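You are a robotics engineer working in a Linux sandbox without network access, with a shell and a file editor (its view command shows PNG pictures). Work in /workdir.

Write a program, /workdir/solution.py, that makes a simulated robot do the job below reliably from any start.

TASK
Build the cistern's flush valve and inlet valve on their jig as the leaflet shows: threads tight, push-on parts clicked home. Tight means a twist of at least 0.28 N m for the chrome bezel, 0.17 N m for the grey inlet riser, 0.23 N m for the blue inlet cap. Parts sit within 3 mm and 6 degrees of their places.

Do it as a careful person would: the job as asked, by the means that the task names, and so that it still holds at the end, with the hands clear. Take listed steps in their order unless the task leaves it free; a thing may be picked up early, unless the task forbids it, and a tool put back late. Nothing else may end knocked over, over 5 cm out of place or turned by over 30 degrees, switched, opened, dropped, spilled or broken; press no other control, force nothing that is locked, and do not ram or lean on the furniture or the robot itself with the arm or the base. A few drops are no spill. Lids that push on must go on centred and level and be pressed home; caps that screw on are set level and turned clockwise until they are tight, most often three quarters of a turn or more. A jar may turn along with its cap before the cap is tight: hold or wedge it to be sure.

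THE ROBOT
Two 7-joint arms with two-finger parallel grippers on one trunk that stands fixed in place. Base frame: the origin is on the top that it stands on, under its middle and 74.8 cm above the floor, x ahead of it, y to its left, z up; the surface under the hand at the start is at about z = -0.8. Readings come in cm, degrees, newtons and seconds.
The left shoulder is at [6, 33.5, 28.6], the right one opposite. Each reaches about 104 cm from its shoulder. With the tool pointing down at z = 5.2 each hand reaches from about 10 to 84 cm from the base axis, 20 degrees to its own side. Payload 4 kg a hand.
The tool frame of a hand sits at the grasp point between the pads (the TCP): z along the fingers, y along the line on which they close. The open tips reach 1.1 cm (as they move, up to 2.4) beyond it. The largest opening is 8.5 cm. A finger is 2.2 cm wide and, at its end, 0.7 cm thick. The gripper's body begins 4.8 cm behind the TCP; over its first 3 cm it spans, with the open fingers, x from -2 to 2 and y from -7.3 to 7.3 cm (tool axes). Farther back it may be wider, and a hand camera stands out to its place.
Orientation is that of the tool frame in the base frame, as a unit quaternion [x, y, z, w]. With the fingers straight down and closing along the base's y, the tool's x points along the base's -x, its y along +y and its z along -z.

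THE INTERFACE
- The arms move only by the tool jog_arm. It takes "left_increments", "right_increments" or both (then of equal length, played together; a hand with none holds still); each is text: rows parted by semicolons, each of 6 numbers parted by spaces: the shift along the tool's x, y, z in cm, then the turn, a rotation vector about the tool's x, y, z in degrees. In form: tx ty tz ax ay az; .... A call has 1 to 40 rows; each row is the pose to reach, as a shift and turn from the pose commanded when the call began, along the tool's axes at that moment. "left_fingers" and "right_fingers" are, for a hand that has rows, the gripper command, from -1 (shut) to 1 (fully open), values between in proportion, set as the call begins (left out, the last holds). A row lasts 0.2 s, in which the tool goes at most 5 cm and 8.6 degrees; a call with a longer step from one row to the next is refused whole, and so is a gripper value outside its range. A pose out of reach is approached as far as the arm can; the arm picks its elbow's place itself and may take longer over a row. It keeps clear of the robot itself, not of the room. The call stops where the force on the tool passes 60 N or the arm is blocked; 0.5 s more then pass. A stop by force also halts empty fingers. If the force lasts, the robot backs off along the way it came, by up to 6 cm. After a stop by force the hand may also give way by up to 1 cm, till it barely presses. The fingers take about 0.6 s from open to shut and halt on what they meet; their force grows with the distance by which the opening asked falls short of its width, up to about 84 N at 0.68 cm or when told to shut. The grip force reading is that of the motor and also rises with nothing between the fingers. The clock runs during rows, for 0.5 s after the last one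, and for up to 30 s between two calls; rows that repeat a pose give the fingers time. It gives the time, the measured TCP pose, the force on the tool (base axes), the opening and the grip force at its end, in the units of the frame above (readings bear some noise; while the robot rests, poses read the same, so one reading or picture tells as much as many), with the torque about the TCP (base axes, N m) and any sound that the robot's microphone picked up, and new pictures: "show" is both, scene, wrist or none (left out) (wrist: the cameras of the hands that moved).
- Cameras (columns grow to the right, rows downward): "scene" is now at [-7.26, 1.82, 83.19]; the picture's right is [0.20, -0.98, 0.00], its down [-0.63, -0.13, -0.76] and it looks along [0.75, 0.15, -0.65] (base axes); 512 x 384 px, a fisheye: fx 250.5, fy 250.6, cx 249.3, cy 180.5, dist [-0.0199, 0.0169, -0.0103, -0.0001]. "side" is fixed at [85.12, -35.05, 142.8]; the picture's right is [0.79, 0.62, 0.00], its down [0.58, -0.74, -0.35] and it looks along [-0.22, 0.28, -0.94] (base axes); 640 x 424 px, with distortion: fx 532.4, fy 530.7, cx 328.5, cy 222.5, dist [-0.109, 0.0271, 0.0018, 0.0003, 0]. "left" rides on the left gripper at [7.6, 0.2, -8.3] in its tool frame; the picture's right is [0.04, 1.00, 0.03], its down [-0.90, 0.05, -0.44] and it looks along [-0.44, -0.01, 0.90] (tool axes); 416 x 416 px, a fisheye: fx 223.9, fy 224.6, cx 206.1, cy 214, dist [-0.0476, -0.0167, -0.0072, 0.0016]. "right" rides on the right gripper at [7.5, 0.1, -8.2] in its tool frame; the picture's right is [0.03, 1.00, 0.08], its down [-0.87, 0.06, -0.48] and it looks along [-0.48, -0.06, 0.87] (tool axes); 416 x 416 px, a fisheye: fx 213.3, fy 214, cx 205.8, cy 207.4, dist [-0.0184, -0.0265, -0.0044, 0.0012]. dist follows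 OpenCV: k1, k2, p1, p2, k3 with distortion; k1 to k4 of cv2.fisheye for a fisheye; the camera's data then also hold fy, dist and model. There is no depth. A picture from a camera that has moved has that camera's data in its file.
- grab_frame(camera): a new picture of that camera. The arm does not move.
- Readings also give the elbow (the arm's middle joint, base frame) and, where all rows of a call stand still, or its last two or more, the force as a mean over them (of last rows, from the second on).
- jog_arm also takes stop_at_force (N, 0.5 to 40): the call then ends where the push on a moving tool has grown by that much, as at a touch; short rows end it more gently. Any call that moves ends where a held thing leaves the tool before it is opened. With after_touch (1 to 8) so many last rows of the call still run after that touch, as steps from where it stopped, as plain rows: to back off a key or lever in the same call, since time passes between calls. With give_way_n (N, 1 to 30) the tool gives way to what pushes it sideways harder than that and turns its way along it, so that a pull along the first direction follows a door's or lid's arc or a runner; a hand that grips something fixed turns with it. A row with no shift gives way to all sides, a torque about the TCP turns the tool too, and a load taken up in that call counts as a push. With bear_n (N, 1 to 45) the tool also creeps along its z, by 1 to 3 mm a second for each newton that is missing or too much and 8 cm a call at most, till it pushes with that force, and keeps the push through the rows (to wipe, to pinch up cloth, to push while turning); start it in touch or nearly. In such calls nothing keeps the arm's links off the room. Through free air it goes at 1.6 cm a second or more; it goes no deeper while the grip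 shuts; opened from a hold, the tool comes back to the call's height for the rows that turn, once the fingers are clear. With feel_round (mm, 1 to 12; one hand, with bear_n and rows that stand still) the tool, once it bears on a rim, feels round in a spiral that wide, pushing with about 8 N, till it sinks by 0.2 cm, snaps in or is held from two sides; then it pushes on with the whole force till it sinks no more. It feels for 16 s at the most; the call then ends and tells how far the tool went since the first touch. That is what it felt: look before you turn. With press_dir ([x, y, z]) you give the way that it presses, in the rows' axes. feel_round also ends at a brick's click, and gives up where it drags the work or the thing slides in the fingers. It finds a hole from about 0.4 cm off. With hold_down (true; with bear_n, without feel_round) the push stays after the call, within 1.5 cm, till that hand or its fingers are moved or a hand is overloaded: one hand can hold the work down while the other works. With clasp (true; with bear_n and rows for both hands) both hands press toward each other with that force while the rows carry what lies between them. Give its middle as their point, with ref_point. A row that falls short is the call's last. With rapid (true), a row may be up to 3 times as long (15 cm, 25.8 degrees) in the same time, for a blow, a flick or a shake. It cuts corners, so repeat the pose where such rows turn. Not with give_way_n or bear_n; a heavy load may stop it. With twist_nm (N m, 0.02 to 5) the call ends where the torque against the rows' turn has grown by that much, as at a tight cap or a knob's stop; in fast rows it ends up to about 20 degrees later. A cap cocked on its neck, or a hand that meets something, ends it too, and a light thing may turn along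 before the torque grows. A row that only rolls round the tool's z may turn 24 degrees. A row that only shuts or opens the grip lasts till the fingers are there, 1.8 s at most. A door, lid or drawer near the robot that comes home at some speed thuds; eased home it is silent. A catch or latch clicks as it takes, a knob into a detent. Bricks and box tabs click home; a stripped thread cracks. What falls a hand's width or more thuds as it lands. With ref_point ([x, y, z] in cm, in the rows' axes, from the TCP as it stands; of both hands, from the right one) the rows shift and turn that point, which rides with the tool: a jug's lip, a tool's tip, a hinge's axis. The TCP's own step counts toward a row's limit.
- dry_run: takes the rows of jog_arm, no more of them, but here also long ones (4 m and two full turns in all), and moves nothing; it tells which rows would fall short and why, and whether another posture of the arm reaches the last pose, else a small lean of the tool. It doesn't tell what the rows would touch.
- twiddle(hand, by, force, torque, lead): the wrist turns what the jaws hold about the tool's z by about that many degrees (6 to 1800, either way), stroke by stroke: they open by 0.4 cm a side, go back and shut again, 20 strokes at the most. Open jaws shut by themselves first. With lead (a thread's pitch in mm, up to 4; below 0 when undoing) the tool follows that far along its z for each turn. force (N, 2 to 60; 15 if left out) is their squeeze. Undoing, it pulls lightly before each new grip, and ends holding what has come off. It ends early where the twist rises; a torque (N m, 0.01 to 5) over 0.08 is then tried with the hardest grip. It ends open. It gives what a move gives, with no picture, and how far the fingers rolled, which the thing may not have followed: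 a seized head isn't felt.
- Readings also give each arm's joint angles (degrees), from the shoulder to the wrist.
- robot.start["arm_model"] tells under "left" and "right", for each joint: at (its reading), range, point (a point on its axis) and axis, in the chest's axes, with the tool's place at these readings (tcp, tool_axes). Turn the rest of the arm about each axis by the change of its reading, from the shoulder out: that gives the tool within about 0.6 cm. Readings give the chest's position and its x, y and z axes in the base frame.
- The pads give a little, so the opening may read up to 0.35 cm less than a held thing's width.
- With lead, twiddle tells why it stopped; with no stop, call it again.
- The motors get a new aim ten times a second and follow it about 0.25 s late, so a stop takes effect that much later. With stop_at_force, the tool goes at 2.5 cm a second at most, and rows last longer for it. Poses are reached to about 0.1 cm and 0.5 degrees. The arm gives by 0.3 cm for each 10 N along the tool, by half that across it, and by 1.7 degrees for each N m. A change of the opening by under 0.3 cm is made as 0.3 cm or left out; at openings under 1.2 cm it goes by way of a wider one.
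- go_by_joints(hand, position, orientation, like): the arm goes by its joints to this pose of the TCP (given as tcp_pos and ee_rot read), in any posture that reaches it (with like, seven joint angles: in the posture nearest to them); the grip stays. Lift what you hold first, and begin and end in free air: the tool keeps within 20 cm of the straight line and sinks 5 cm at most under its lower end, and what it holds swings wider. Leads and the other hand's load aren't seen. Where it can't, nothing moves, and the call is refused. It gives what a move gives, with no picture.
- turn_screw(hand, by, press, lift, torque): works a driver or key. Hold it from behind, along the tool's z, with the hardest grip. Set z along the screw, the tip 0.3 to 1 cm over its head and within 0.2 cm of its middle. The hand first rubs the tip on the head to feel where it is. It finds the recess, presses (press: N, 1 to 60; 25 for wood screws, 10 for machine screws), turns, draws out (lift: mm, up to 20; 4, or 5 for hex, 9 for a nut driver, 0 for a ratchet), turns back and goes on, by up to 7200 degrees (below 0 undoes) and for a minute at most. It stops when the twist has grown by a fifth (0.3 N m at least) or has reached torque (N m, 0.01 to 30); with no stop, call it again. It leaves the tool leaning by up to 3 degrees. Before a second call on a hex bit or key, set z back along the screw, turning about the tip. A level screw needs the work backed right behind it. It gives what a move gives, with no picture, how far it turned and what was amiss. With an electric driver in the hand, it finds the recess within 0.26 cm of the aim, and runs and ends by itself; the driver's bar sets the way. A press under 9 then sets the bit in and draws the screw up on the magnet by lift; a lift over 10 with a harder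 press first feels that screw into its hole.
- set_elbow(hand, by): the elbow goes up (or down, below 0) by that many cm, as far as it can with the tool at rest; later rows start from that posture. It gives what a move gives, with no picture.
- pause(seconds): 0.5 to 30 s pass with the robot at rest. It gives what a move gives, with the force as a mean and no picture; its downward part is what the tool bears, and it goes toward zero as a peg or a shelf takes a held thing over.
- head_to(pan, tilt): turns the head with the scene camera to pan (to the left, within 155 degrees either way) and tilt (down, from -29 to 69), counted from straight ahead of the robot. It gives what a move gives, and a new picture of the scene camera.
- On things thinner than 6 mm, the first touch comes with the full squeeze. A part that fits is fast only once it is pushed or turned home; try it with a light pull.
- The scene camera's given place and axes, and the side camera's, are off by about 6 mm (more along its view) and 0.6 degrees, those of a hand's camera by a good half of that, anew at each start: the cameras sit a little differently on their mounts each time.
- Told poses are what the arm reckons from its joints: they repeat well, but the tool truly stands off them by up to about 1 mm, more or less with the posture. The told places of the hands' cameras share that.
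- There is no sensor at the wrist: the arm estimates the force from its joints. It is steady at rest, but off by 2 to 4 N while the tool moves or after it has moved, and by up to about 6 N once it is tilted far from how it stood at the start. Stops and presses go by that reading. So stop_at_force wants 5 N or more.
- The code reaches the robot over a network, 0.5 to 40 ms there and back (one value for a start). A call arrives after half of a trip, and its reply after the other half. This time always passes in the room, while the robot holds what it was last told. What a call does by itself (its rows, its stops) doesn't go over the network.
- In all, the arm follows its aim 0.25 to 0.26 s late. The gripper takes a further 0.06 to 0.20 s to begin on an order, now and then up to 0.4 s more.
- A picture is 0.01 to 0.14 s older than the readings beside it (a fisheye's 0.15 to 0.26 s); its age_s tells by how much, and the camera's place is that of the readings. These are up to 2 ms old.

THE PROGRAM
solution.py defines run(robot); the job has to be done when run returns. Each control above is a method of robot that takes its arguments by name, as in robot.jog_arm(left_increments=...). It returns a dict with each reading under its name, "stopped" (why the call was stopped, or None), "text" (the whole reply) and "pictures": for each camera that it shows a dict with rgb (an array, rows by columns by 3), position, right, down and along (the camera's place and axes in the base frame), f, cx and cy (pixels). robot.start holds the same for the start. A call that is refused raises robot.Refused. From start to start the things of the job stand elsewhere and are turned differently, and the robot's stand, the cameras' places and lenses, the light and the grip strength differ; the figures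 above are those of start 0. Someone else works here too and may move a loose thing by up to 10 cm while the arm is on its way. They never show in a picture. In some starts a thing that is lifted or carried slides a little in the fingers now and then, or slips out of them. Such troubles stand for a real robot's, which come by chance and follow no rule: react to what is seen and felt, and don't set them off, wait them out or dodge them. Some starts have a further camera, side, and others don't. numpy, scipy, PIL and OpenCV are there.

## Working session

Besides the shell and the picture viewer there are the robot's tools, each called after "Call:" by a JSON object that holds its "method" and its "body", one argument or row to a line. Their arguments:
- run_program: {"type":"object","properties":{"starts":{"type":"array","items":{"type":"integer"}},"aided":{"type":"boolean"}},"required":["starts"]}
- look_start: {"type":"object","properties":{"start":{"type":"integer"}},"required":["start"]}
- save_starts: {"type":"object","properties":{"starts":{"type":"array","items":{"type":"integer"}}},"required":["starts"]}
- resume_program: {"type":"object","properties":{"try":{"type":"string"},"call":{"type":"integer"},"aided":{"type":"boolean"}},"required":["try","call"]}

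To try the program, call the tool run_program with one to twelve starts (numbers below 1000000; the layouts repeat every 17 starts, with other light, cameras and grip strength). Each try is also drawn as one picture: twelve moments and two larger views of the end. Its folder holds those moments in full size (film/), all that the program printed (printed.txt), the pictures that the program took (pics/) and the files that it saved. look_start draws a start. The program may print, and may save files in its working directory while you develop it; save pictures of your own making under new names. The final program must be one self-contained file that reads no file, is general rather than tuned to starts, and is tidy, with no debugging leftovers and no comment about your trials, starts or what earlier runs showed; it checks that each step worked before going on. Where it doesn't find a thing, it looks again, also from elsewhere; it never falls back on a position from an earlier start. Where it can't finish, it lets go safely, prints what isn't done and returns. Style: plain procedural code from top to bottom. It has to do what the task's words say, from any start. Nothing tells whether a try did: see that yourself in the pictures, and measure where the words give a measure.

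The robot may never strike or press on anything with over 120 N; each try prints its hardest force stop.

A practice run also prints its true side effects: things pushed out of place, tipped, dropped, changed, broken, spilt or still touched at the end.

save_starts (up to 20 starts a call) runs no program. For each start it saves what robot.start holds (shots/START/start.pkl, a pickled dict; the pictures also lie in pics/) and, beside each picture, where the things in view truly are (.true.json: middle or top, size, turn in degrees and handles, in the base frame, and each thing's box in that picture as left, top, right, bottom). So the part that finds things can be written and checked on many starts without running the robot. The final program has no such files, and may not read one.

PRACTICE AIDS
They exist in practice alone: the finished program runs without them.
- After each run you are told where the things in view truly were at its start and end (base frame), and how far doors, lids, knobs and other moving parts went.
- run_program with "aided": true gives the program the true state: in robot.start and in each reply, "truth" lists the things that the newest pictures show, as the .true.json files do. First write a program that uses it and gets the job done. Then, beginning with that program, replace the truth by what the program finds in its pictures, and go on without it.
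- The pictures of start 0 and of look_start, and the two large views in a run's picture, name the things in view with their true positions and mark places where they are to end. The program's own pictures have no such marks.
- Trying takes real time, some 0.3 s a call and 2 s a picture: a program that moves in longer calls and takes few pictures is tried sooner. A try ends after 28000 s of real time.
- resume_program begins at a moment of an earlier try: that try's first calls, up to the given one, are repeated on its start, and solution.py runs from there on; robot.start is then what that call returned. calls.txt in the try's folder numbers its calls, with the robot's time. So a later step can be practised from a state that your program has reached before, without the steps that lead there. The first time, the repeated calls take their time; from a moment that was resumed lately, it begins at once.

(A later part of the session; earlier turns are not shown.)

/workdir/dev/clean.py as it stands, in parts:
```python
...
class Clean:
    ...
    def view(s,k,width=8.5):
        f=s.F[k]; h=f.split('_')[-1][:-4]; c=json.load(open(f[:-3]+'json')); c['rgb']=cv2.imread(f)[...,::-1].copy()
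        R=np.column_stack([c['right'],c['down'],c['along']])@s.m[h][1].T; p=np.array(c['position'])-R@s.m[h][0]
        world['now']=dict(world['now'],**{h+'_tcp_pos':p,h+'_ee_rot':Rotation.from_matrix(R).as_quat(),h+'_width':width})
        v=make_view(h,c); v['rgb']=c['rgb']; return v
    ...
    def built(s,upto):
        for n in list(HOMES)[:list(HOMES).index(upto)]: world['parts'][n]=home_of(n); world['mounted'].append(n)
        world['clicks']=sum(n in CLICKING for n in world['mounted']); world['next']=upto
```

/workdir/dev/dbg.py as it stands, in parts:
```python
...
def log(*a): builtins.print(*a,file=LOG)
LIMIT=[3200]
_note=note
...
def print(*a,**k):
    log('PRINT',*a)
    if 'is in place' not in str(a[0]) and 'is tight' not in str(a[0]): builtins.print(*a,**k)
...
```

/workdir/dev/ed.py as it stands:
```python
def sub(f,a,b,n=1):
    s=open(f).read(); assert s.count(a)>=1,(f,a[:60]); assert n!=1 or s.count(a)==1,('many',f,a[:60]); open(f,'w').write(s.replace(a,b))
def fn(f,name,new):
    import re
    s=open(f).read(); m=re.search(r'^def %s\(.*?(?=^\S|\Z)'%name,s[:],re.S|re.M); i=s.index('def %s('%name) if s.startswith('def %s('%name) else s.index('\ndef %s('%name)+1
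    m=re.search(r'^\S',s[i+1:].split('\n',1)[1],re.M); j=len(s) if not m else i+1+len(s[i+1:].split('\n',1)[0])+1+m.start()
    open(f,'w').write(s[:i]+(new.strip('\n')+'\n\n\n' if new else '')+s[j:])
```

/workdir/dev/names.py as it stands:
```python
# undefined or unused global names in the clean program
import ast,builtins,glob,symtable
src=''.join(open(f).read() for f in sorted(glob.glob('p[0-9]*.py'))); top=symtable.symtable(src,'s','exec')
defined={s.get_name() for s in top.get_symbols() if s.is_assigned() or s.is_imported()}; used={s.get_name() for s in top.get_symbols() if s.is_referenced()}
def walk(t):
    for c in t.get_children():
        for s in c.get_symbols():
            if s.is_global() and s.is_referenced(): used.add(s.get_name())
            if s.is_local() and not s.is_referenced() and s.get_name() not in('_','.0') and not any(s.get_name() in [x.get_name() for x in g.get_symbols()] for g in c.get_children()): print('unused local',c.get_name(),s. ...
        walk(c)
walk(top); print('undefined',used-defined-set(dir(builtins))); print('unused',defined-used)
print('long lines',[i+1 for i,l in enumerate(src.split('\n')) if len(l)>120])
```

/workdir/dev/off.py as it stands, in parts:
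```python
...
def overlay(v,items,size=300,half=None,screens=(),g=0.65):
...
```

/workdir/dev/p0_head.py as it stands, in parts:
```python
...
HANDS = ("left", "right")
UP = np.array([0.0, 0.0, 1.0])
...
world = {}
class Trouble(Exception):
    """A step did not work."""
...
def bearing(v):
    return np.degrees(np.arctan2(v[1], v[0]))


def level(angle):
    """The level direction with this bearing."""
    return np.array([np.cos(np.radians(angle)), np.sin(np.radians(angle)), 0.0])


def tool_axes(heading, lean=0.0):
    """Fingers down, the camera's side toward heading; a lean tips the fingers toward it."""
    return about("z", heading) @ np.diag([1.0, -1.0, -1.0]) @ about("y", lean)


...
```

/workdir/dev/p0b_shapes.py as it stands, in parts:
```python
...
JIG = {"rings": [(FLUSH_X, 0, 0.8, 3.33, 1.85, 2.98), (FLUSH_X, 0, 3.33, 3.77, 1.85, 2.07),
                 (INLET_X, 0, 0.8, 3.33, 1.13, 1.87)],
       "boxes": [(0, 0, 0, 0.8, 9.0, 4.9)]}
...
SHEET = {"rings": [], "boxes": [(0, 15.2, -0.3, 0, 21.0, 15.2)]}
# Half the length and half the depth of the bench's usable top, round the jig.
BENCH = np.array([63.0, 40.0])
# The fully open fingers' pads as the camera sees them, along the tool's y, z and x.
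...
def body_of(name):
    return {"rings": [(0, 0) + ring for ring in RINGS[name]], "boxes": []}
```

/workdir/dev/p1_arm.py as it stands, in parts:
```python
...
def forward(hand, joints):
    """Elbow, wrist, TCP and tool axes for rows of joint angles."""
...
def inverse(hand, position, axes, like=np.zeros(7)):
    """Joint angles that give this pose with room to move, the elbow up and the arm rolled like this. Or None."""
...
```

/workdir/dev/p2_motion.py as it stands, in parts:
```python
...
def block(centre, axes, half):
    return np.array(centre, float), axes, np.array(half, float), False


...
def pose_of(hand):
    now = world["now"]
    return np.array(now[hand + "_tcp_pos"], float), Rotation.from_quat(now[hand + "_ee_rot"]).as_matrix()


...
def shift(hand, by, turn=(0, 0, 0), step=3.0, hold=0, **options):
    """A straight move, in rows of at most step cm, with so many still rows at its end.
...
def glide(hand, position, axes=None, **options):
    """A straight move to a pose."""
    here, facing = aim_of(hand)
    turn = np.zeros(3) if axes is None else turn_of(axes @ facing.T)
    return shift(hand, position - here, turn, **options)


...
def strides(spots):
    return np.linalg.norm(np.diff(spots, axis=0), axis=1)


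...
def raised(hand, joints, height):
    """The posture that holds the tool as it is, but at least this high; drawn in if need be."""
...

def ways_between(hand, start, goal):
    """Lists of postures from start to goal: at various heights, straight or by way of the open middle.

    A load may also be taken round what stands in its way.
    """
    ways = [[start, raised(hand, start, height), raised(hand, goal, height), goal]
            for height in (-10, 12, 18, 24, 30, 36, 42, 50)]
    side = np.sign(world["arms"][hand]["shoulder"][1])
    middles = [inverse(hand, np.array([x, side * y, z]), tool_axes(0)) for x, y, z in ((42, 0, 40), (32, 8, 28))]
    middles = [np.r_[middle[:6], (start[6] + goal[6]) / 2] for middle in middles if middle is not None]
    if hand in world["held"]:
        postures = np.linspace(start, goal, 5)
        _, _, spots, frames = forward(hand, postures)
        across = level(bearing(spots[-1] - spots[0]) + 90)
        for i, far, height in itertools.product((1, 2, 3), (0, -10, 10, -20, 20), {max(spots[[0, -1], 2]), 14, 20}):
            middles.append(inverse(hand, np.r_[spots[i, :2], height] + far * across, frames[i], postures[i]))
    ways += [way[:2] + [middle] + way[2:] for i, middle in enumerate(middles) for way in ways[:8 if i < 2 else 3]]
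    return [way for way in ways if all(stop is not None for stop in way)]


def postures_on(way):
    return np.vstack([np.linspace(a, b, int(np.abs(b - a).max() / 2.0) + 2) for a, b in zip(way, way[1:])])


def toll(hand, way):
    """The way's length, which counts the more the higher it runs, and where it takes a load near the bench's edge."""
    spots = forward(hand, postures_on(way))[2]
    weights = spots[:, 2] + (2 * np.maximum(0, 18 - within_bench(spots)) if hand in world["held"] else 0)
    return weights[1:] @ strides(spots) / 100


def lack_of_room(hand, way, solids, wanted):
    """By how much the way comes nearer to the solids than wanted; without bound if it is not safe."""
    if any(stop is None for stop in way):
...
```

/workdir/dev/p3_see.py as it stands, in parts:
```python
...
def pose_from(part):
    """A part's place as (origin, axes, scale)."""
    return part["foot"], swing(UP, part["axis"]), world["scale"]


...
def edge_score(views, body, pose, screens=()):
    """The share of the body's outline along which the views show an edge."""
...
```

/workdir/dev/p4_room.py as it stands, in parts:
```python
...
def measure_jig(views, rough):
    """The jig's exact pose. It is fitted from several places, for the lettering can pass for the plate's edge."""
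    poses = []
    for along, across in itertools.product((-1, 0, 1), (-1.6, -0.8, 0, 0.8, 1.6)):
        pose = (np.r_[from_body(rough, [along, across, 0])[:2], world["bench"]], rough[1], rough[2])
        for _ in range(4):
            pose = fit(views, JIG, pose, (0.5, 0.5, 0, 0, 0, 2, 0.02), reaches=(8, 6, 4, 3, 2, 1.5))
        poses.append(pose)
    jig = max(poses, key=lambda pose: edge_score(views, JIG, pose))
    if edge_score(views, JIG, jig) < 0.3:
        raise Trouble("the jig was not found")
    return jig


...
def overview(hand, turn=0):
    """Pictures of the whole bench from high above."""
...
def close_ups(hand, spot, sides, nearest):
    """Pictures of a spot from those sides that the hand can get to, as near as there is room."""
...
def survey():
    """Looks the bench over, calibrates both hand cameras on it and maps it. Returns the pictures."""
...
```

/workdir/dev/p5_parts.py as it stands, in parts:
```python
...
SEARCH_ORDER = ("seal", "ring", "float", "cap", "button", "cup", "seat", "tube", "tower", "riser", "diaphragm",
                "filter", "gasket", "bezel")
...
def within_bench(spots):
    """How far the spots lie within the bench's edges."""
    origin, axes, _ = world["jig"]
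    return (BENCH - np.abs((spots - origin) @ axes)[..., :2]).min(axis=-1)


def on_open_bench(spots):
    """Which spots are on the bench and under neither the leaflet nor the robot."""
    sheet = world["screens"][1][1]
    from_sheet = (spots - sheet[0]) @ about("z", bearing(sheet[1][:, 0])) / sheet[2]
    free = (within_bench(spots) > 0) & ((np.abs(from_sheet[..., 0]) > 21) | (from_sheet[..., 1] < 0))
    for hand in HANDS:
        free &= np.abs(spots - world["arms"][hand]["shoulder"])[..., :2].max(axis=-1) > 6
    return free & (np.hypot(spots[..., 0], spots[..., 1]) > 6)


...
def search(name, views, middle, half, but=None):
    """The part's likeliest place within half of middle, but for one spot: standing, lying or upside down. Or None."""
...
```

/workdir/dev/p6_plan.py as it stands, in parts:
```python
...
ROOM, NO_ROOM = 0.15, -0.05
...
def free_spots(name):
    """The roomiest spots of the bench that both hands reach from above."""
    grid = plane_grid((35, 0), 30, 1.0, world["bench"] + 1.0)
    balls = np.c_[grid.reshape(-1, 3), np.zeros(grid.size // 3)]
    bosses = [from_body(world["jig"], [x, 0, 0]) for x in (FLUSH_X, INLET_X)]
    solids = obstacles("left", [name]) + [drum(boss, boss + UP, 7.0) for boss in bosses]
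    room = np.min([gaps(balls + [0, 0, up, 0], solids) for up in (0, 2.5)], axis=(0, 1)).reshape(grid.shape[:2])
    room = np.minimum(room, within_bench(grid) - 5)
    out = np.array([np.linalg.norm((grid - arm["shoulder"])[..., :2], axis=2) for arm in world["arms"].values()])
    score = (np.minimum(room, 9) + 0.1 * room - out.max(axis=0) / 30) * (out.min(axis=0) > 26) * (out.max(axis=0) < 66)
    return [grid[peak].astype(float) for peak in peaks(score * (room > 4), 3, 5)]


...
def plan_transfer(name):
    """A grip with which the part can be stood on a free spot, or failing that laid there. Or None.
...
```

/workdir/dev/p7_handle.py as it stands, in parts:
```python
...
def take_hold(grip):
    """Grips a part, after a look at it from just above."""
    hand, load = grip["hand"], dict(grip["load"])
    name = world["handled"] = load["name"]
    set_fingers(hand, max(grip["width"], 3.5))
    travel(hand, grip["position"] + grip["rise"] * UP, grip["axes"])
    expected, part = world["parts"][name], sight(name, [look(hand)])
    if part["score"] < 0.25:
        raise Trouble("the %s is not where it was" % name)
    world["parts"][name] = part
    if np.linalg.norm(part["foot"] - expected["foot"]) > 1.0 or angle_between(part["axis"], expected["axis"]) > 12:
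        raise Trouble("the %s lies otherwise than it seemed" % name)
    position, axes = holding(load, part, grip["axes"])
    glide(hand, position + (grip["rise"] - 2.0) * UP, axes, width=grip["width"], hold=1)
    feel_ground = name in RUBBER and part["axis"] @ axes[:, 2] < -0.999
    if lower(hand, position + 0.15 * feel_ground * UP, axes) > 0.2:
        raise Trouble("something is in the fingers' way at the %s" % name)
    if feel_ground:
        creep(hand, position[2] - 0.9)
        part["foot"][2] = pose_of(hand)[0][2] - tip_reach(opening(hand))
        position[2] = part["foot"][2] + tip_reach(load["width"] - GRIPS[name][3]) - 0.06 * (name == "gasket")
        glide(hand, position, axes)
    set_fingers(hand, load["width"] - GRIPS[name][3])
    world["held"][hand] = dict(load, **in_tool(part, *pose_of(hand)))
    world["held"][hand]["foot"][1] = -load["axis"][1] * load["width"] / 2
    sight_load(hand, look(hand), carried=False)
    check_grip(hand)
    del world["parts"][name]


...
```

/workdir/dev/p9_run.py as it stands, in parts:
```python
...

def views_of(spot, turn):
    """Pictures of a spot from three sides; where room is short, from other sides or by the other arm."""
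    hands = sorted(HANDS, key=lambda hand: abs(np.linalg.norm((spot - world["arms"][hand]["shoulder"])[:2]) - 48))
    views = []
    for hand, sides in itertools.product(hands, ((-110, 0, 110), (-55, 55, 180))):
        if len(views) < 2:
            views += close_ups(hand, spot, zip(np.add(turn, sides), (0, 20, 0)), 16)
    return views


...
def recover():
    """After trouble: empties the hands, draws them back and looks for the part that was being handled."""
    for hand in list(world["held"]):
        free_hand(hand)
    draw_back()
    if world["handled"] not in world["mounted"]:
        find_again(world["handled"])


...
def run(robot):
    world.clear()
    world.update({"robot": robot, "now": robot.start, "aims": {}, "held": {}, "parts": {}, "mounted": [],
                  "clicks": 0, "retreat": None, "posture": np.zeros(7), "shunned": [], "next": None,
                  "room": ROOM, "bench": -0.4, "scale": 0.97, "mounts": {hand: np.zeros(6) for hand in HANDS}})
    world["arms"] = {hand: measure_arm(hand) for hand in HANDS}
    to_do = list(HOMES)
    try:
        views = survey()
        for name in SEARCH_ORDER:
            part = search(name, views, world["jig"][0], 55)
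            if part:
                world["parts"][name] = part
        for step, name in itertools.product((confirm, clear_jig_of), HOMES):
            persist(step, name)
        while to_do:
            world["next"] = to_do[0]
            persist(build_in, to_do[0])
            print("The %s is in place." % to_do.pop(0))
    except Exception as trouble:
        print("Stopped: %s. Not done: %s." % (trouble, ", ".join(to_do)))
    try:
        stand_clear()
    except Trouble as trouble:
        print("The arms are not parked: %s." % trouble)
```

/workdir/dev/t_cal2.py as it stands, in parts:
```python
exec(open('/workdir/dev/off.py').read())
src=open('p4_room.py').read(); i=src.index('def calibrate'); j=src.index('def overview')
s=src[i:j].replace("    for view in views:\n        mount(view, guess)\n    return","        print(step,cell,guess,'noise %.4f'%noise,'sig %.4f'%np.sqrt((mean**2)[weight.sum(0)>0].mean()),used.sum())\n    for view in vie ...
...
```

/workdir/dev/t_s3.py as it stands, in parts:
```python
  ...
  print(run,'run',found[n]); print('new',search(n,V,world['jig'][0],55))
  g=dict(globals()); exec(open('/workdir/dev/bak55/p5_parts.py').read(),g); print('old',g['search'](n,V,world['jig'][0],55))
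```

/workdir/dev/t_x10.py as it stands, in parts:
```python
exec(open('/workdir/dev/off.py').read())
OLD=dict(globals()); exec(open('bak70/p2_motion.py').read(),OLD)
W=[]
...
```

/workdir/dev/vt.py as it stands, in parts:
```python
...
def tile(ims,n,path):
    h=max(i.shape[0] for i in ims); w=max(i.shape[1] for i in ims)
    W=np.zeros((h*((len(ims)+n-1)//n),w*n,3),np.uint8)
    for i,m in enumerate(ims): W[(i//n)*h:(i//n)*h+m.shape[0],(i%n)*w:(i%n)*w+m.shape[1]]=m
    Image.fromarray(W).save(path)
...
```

```bash
cd /workdir/dev; export OMP_NUM_THREADS=1 OPENBLAS_NUM_THREADS=1; python3 - <<'E'
from ed import *
f='p2_motion.py'
fn(f,'ways_between','''
def detours(hand, start, goal):
    """Postures on and beside the straight way, by which a load can be taken low round what stands there."""
    postures = np.linspace(start, goal, 5)
    _, _, spots, frames = forward(hand, postures)
    across = level(bearing(spots[-1] - spots[0]) + 90)
    return [inverse(hand, np.r_[spots[i, :2], height] + far * across, frames[i], postures[i])
            for i in (1, 2, 3) for far in (0, -10, 10, -20, 20) for height in (10, 15, 20, 25)]


def ways_between(hand, start, goal):
    """Lists of postures from start to goal: at various heights, straight, by way of the open middle or by a detour."""
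    straight = [[start, raised(hand, start, height), raised(hand, goal, height), goal]
                for height in (-10, 10, 13, 18, 24, 30, 36, 42, 50)]
    side = np.sign(world["arms"][hand]["shoulder"][1])
    middles = [inverse(hand, np.array([x, side * y, z]), tool_axes(0)) for x, y, z in ((42, 0, 40), (32, 8, 28))]
    ways = straight + [way[:2] + [np.r_[middle[:6], (start[6] + goal[6]) / 2]] + way[2:]
                       for middle in middles if middle is not None for way in straight]
    if hand in world["held"]:
        ways += [way[:2] + [detour] + way[2:] for detour in detours(hand, start, goal) for way in straight[:3]]
    return [way for way in ways if all(stop is not None for stop in way)]
''')
fn(f,'toll','''
def toll(hand, way):
    """The way's length, which counts least just above the small parts' tops, and more near the bench's edge."""
    spots = forward(hand, postures_on(way))[2]
    weights = np.maximum(spots[:, 2], 57 - 5 * spots[:, 2])
    if hand in world["held"]:
        weights += 2 * np.maximum(0, 18 - within_bench(spots))
    return weights[1:] @ strides(spots) / 100
''')
f='p7_handle.py'
sub(f,'''        raise Trouble("the %s lies otherwise than it seemed" % name)
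''','''        world["handled"] = None if part["score"] > 0.7 else name
        raise Trouble("the %s lies otherwise than it seemed" % name)
''')
sub(f,'''"""Grips a part, after a look at it from just above."""''','''"""Grips a part, after a look at it from just above. What that look shows clearly need not be sought again."""''')
f='p9_run.py'
sub(f,'''    if world["handled"] not in world["mounted"]:''','''    if world["handled"] and world["handled"] not in world["mounted"]:''')
sub('p4_room.py','edge_score(views, JIG, jig) < 0.3','edge_score(views, JIG, jig) < 0.45')
E
sed -n '/^def survey/,$p' p4_room.py; time python3 t_x10.py 060_start1054 060_start1056 060_start1061 060_start1062 053_start1033 053_start1034 053_start1030| tail -22
```

```text
def survey():
    """Looks the bench over, calibrates both hand cameras on it and maps it. Returns the pictures."""
    world["fixtures"] = [block([60, 0, 0], np.eye(3), [42, 70, 29.5])]
    for hand in HANDS:
        glide(hand, np.r_[pose_of(hand)[0][:2], 40.0])
    views = {hand: overview(hand) for hand in HANDS}
    world["wood"] = {hand: measure_wood(views[hand]) for hand in HANDS}
    jig = find_jig(views["left"] + views["right"])
    map_room(views["left"] + views["right"], jig)
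    world["fixtures"] += [block([45, 0, 0], np.eye(3), [60, 70, 10.5])]
    world["fixtures"] += [block(rack[0], rack[1], [6, 2, 16]) for rack in world["racks"]]
    heights = []
    for hand in reversed(HANDS):
        views[hand] += close_ups(hand, jig[0], ((-135, 20), (-45, 0), (45, 20), (135, 0)), 14)
        for end in (-45, 45):
            spot = jig[0] + jig[1] @ [end, -5, 0]
            if spot[0] > 20:
                views[hand] += close_ups(hand, spot, [(0, 35)], 26)
        world["mounts"][hand], height = calibrate(views[hand], jig[0])
        heights.append(height)
    world["bench"] = np.mean(heights)
    views = views["left"] + views["right"]
    map_room(views, measure_jig(views, jig))
    return views


1056 setdown-bezel      [ 24.18  22.92   0.   104.63   0.28  10.     9.49   0.    87.71   0.52]
1056 putin-cup          [30.13 11.68  0.   47.01  0.18 20.15  4.98  0.07 28.34  1.87]
1061 putin-float        [28.   15.6   0.   68.36  0.57 20.13  5.98  0.01 34.71  0.76]
1061 putin-tower        [30.19 12.49  0.   45.41  0.14 25.    5.93  0.1  27.54  0.51]
1061 putin-riser        [42.26 29.02  0.   82.63  0.3  19.6   7.91  0.   47.64  0.87]
1061 setdown-filter     [24.   20.55  0.   95.4   0.23 10.08  8.68  0.   81.3   0.6 ]
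1061 setdown-diaphragm  [24.   19.5   0.   93.2   0.19 10.    7.43  0.   65.58  0.12]
1061 setdown-cap        [ 18.    18.6    0.   105.95   0.18  10.01  10.68   0.    99.54   0.54]
1062 setdown-tower      [24.   15.33  0.   83.51  0.34 15.    6.8   0.   56.85  0.24]
1062 putin-tower        [50.   34.79  0.   90.17  0.27 25.    6.42  0.14 29.83  0.6 ]
1062 putin-riser        [40.   21.71  0.   68.73  1.   19.51  8.15  0.   48.93  0.98]
1062 setdown-diaphragm  [26.12 21.16  0.   94.66  0.2  10.16  7.87  0.   69.13  0.4 ]
1033 putin-tower        [50.02 33.01  0.   85.52  0.27 25.    6.08  0.08 28.24  0.43]
1033 putin-cup          [25.29 13.78  0.   60.23  0.23 20.    7.61  0.18 44.6   3.45]
1034 setdown-tower      [28.   13.47  0.   73.35  1.34 15.    4.09  0.   33.38  0.23]
1034 setdown-riser      [24.   11.44  0.   62.14  0.29 15.    2.88  0.   23.74  0.17]
1034 putin-riser        [37.91 22.09  0.   69.08  0.27 20.17  7.21  0.   36.78  0.86]
1030 setdown-tower      [ 30.    24.83   0.   104.37   0.26  15.     7.34   0.07  64.38   0.2 ]
1030 putin-tower        [30.08 14.94  0.   53.73  0.14 25.    7.5   0.05 35.    0.6 ]
1030 setdown-bezel      [28.   17.12  0.17 79.39  1.27 15.    7.03  0.   47.04  0.7 ]
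0 260 mean [34.29 10.22  0.   31.88  0.07 34.13  9.63  0.01 31.16  0.07] max [66.18 41.67  0.17 95.86  1.23 66.18 35.57  0.41 99.48  1.34] [0 0]
1 114 mean [22.66 10.89  0.   51.24  0.19 18.32  5.78  0.02 38.17  0.75] max [ 50.02  34.79   0.17 107.59   1.7   28.    13.15   0.46 104.02  11.29] [0 0]
real	2m28.090s
user	2m24.793s
sys	0m1.799s
```

```bash
cd /workdir/dev; export OMP_NUM_THREADS=1 OPENBLAS_NUM_THREADS=1; python3 - <<'E'
from ed import *
f='p4_room.py'
sub(f,'def survey():','def survey(turn):')
sub(f,'''    world["fixtures"] = [block([60, 0, 0], np.eye(3), [42, 70, 29.5])]
    for hand in HANDS:
        glide(hand, np.r_[pose_of(hand)[0][:2], 40.0])
    views = {hand: overview(hand) for hand in HANDS}
''','''    world.update(bench=-0.4, scale=0.97, mounts={hand: np.zeros(6) for hand in HANDS})
    world["fixtures"] = [block([60, 0, 0], np.eye(3), [42, 70, 29.5])]
    for hand in HANDS:
        shift(hand, max(0.0, 40.0 - pose_of(hand)[0][2]) * UP)
    views = {hand: overview(hand, turn) for hand in HANDS}
''')
sub(f,'close_ups(hand, jig[0], ((-135, 20), (-45, 0), (45, 20), (135, 0)), 14)','close_ups(hand, jig[0], zip(np.add(turn, (-135, -45, 45, 135)), (20, 0, 20, 0)), 14)')
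f='p9_run.py'
sub(f,'''        views = survey()
        for name in SEARCH_ORDER:
            part = search(name, views, world["jig"][0], 55)
            if part:
                world["parts"][name] = part
''','''        take_stock()
''')
sub(f,'''"clicks": 0, "retreat": None, "posture": np.zeros(7), "shunned": [], "next": None,
                  "room": ROOM, "bench": -0.4, "scale": 0.97, "mounts": {hand: np.zeros(6) for hand in HANDS}})''','''"clicks": 0, "retreat": None, "posture": np.zeros(7), "shunned": [], "next": None, "room": ROOM})''')
sub(f,'def views_of(','''def take_stock():
    """Surveys the bench, a second time from other sides if need be, and seeks all the parts in the pictures."""
    try:
        views = survey(0)
    except Trouble as trouble:
        print("At the survey: %s." % trouble)
        views = survey(25)
    for name in SEARCH_ORDER:
        part = search(name, views, world["jig"][0], 55)
        if part:
            world["parts"][name] = part


def views_of(''')
E
cat > t_x11.py <<'E'
exec(open('/workdir/dev/clean.py').read())
C=Clean('070_start1069'); C.built('tower'); name='tower'
print(world['jig'][0],(np.array([96.5,36.3,0])-world['jig'][0])@world['jig'][1])
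BENCH[:]=[65,44]
V=[C.view(k) for k in (501,504,509,512,518,521,525,529)]; print(search(name,V,world['jig'][0],55))
V=[C.view(k) for k in (537,543)]; p=search(name,V,np.array([96.5,36.3,0]),4); print(p); world['parts'][name]=p
tile([overlay(v,[(body_of(name),pose_from(p))],size=400,half=70) for v in V],3,'/tmp/t.png')
g=plan_transfer(name); print(g and (g['hand'],g['position'],g['axes'][:,2],g['tilt']))
E
python3 t_x11.py
```

```text
[43.02 -4.72 -0.57] [-52.39 -42.4    0.57]
{'foot': array([92.14, 35.75,  2.26]), 'axis': array([0.99, 0.15, 0.  ]), 'score': np.float64(0.6123621527888029)}
{'foot': array([102.22,  37.2 ,   2.27]), 'axis': array([-0.99, -0.16,  0.  ]), 'score': np.float64(0.6586383502712545)}
('left', array([95.14, 36.07,  2.74]), array([ 0.7 ,  0.11, -0.71]), 0)
```

```bash
cd /workdir/dev; export OMP_NUM_THREADS=1 OPENBLAS_NUM_THREADS=1; python3 - <<'E'
from ed import *
sub('p0b_shapes.py','''of the bench's usable top, round the jig.
BENCH = np.array([63.0, 40.0])''','''of the bench's top, round the jig.
BENCH = np.array([66.0, 43.0])''')
sub('p5_parts.py','''    """Which spots are on the bench and under neither the leaflet nor the robot."""
    sheet = world["screens"][1][1]
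''','''    """Which spots are on the bench and under neither the leaflet nor the robot.

    The bench's rim, where the room beyond it is misleading, counts only after repeated trouble.
    """
    sheet, rim = world["screens"][1][1], 3.0 * (len(world["shunned"]) < 2)
''')
sub('p5_parts.py','(within_bench(spots) > 0)','(within_bench(spots) > rim)')
sub('p6_plan.py','within_bench(grid) - 5','within_bench(grid) - 8')
sub('p2_motion.py','18 - within_bench','21 - within_bench')
E
sh mk.sh; python3 names.py | tail -3; sed -i 's/^LIMIT=\[3200\]/LIMIT=[4500]/' dbg.py; sh mk.sh dbg.py; df -h /workdir | tail -1
```

```text
built 2287
undefined set()
unused {'run'}
long lines []
built 2345
/dev/vda        252G   12G   70G  14% /
```

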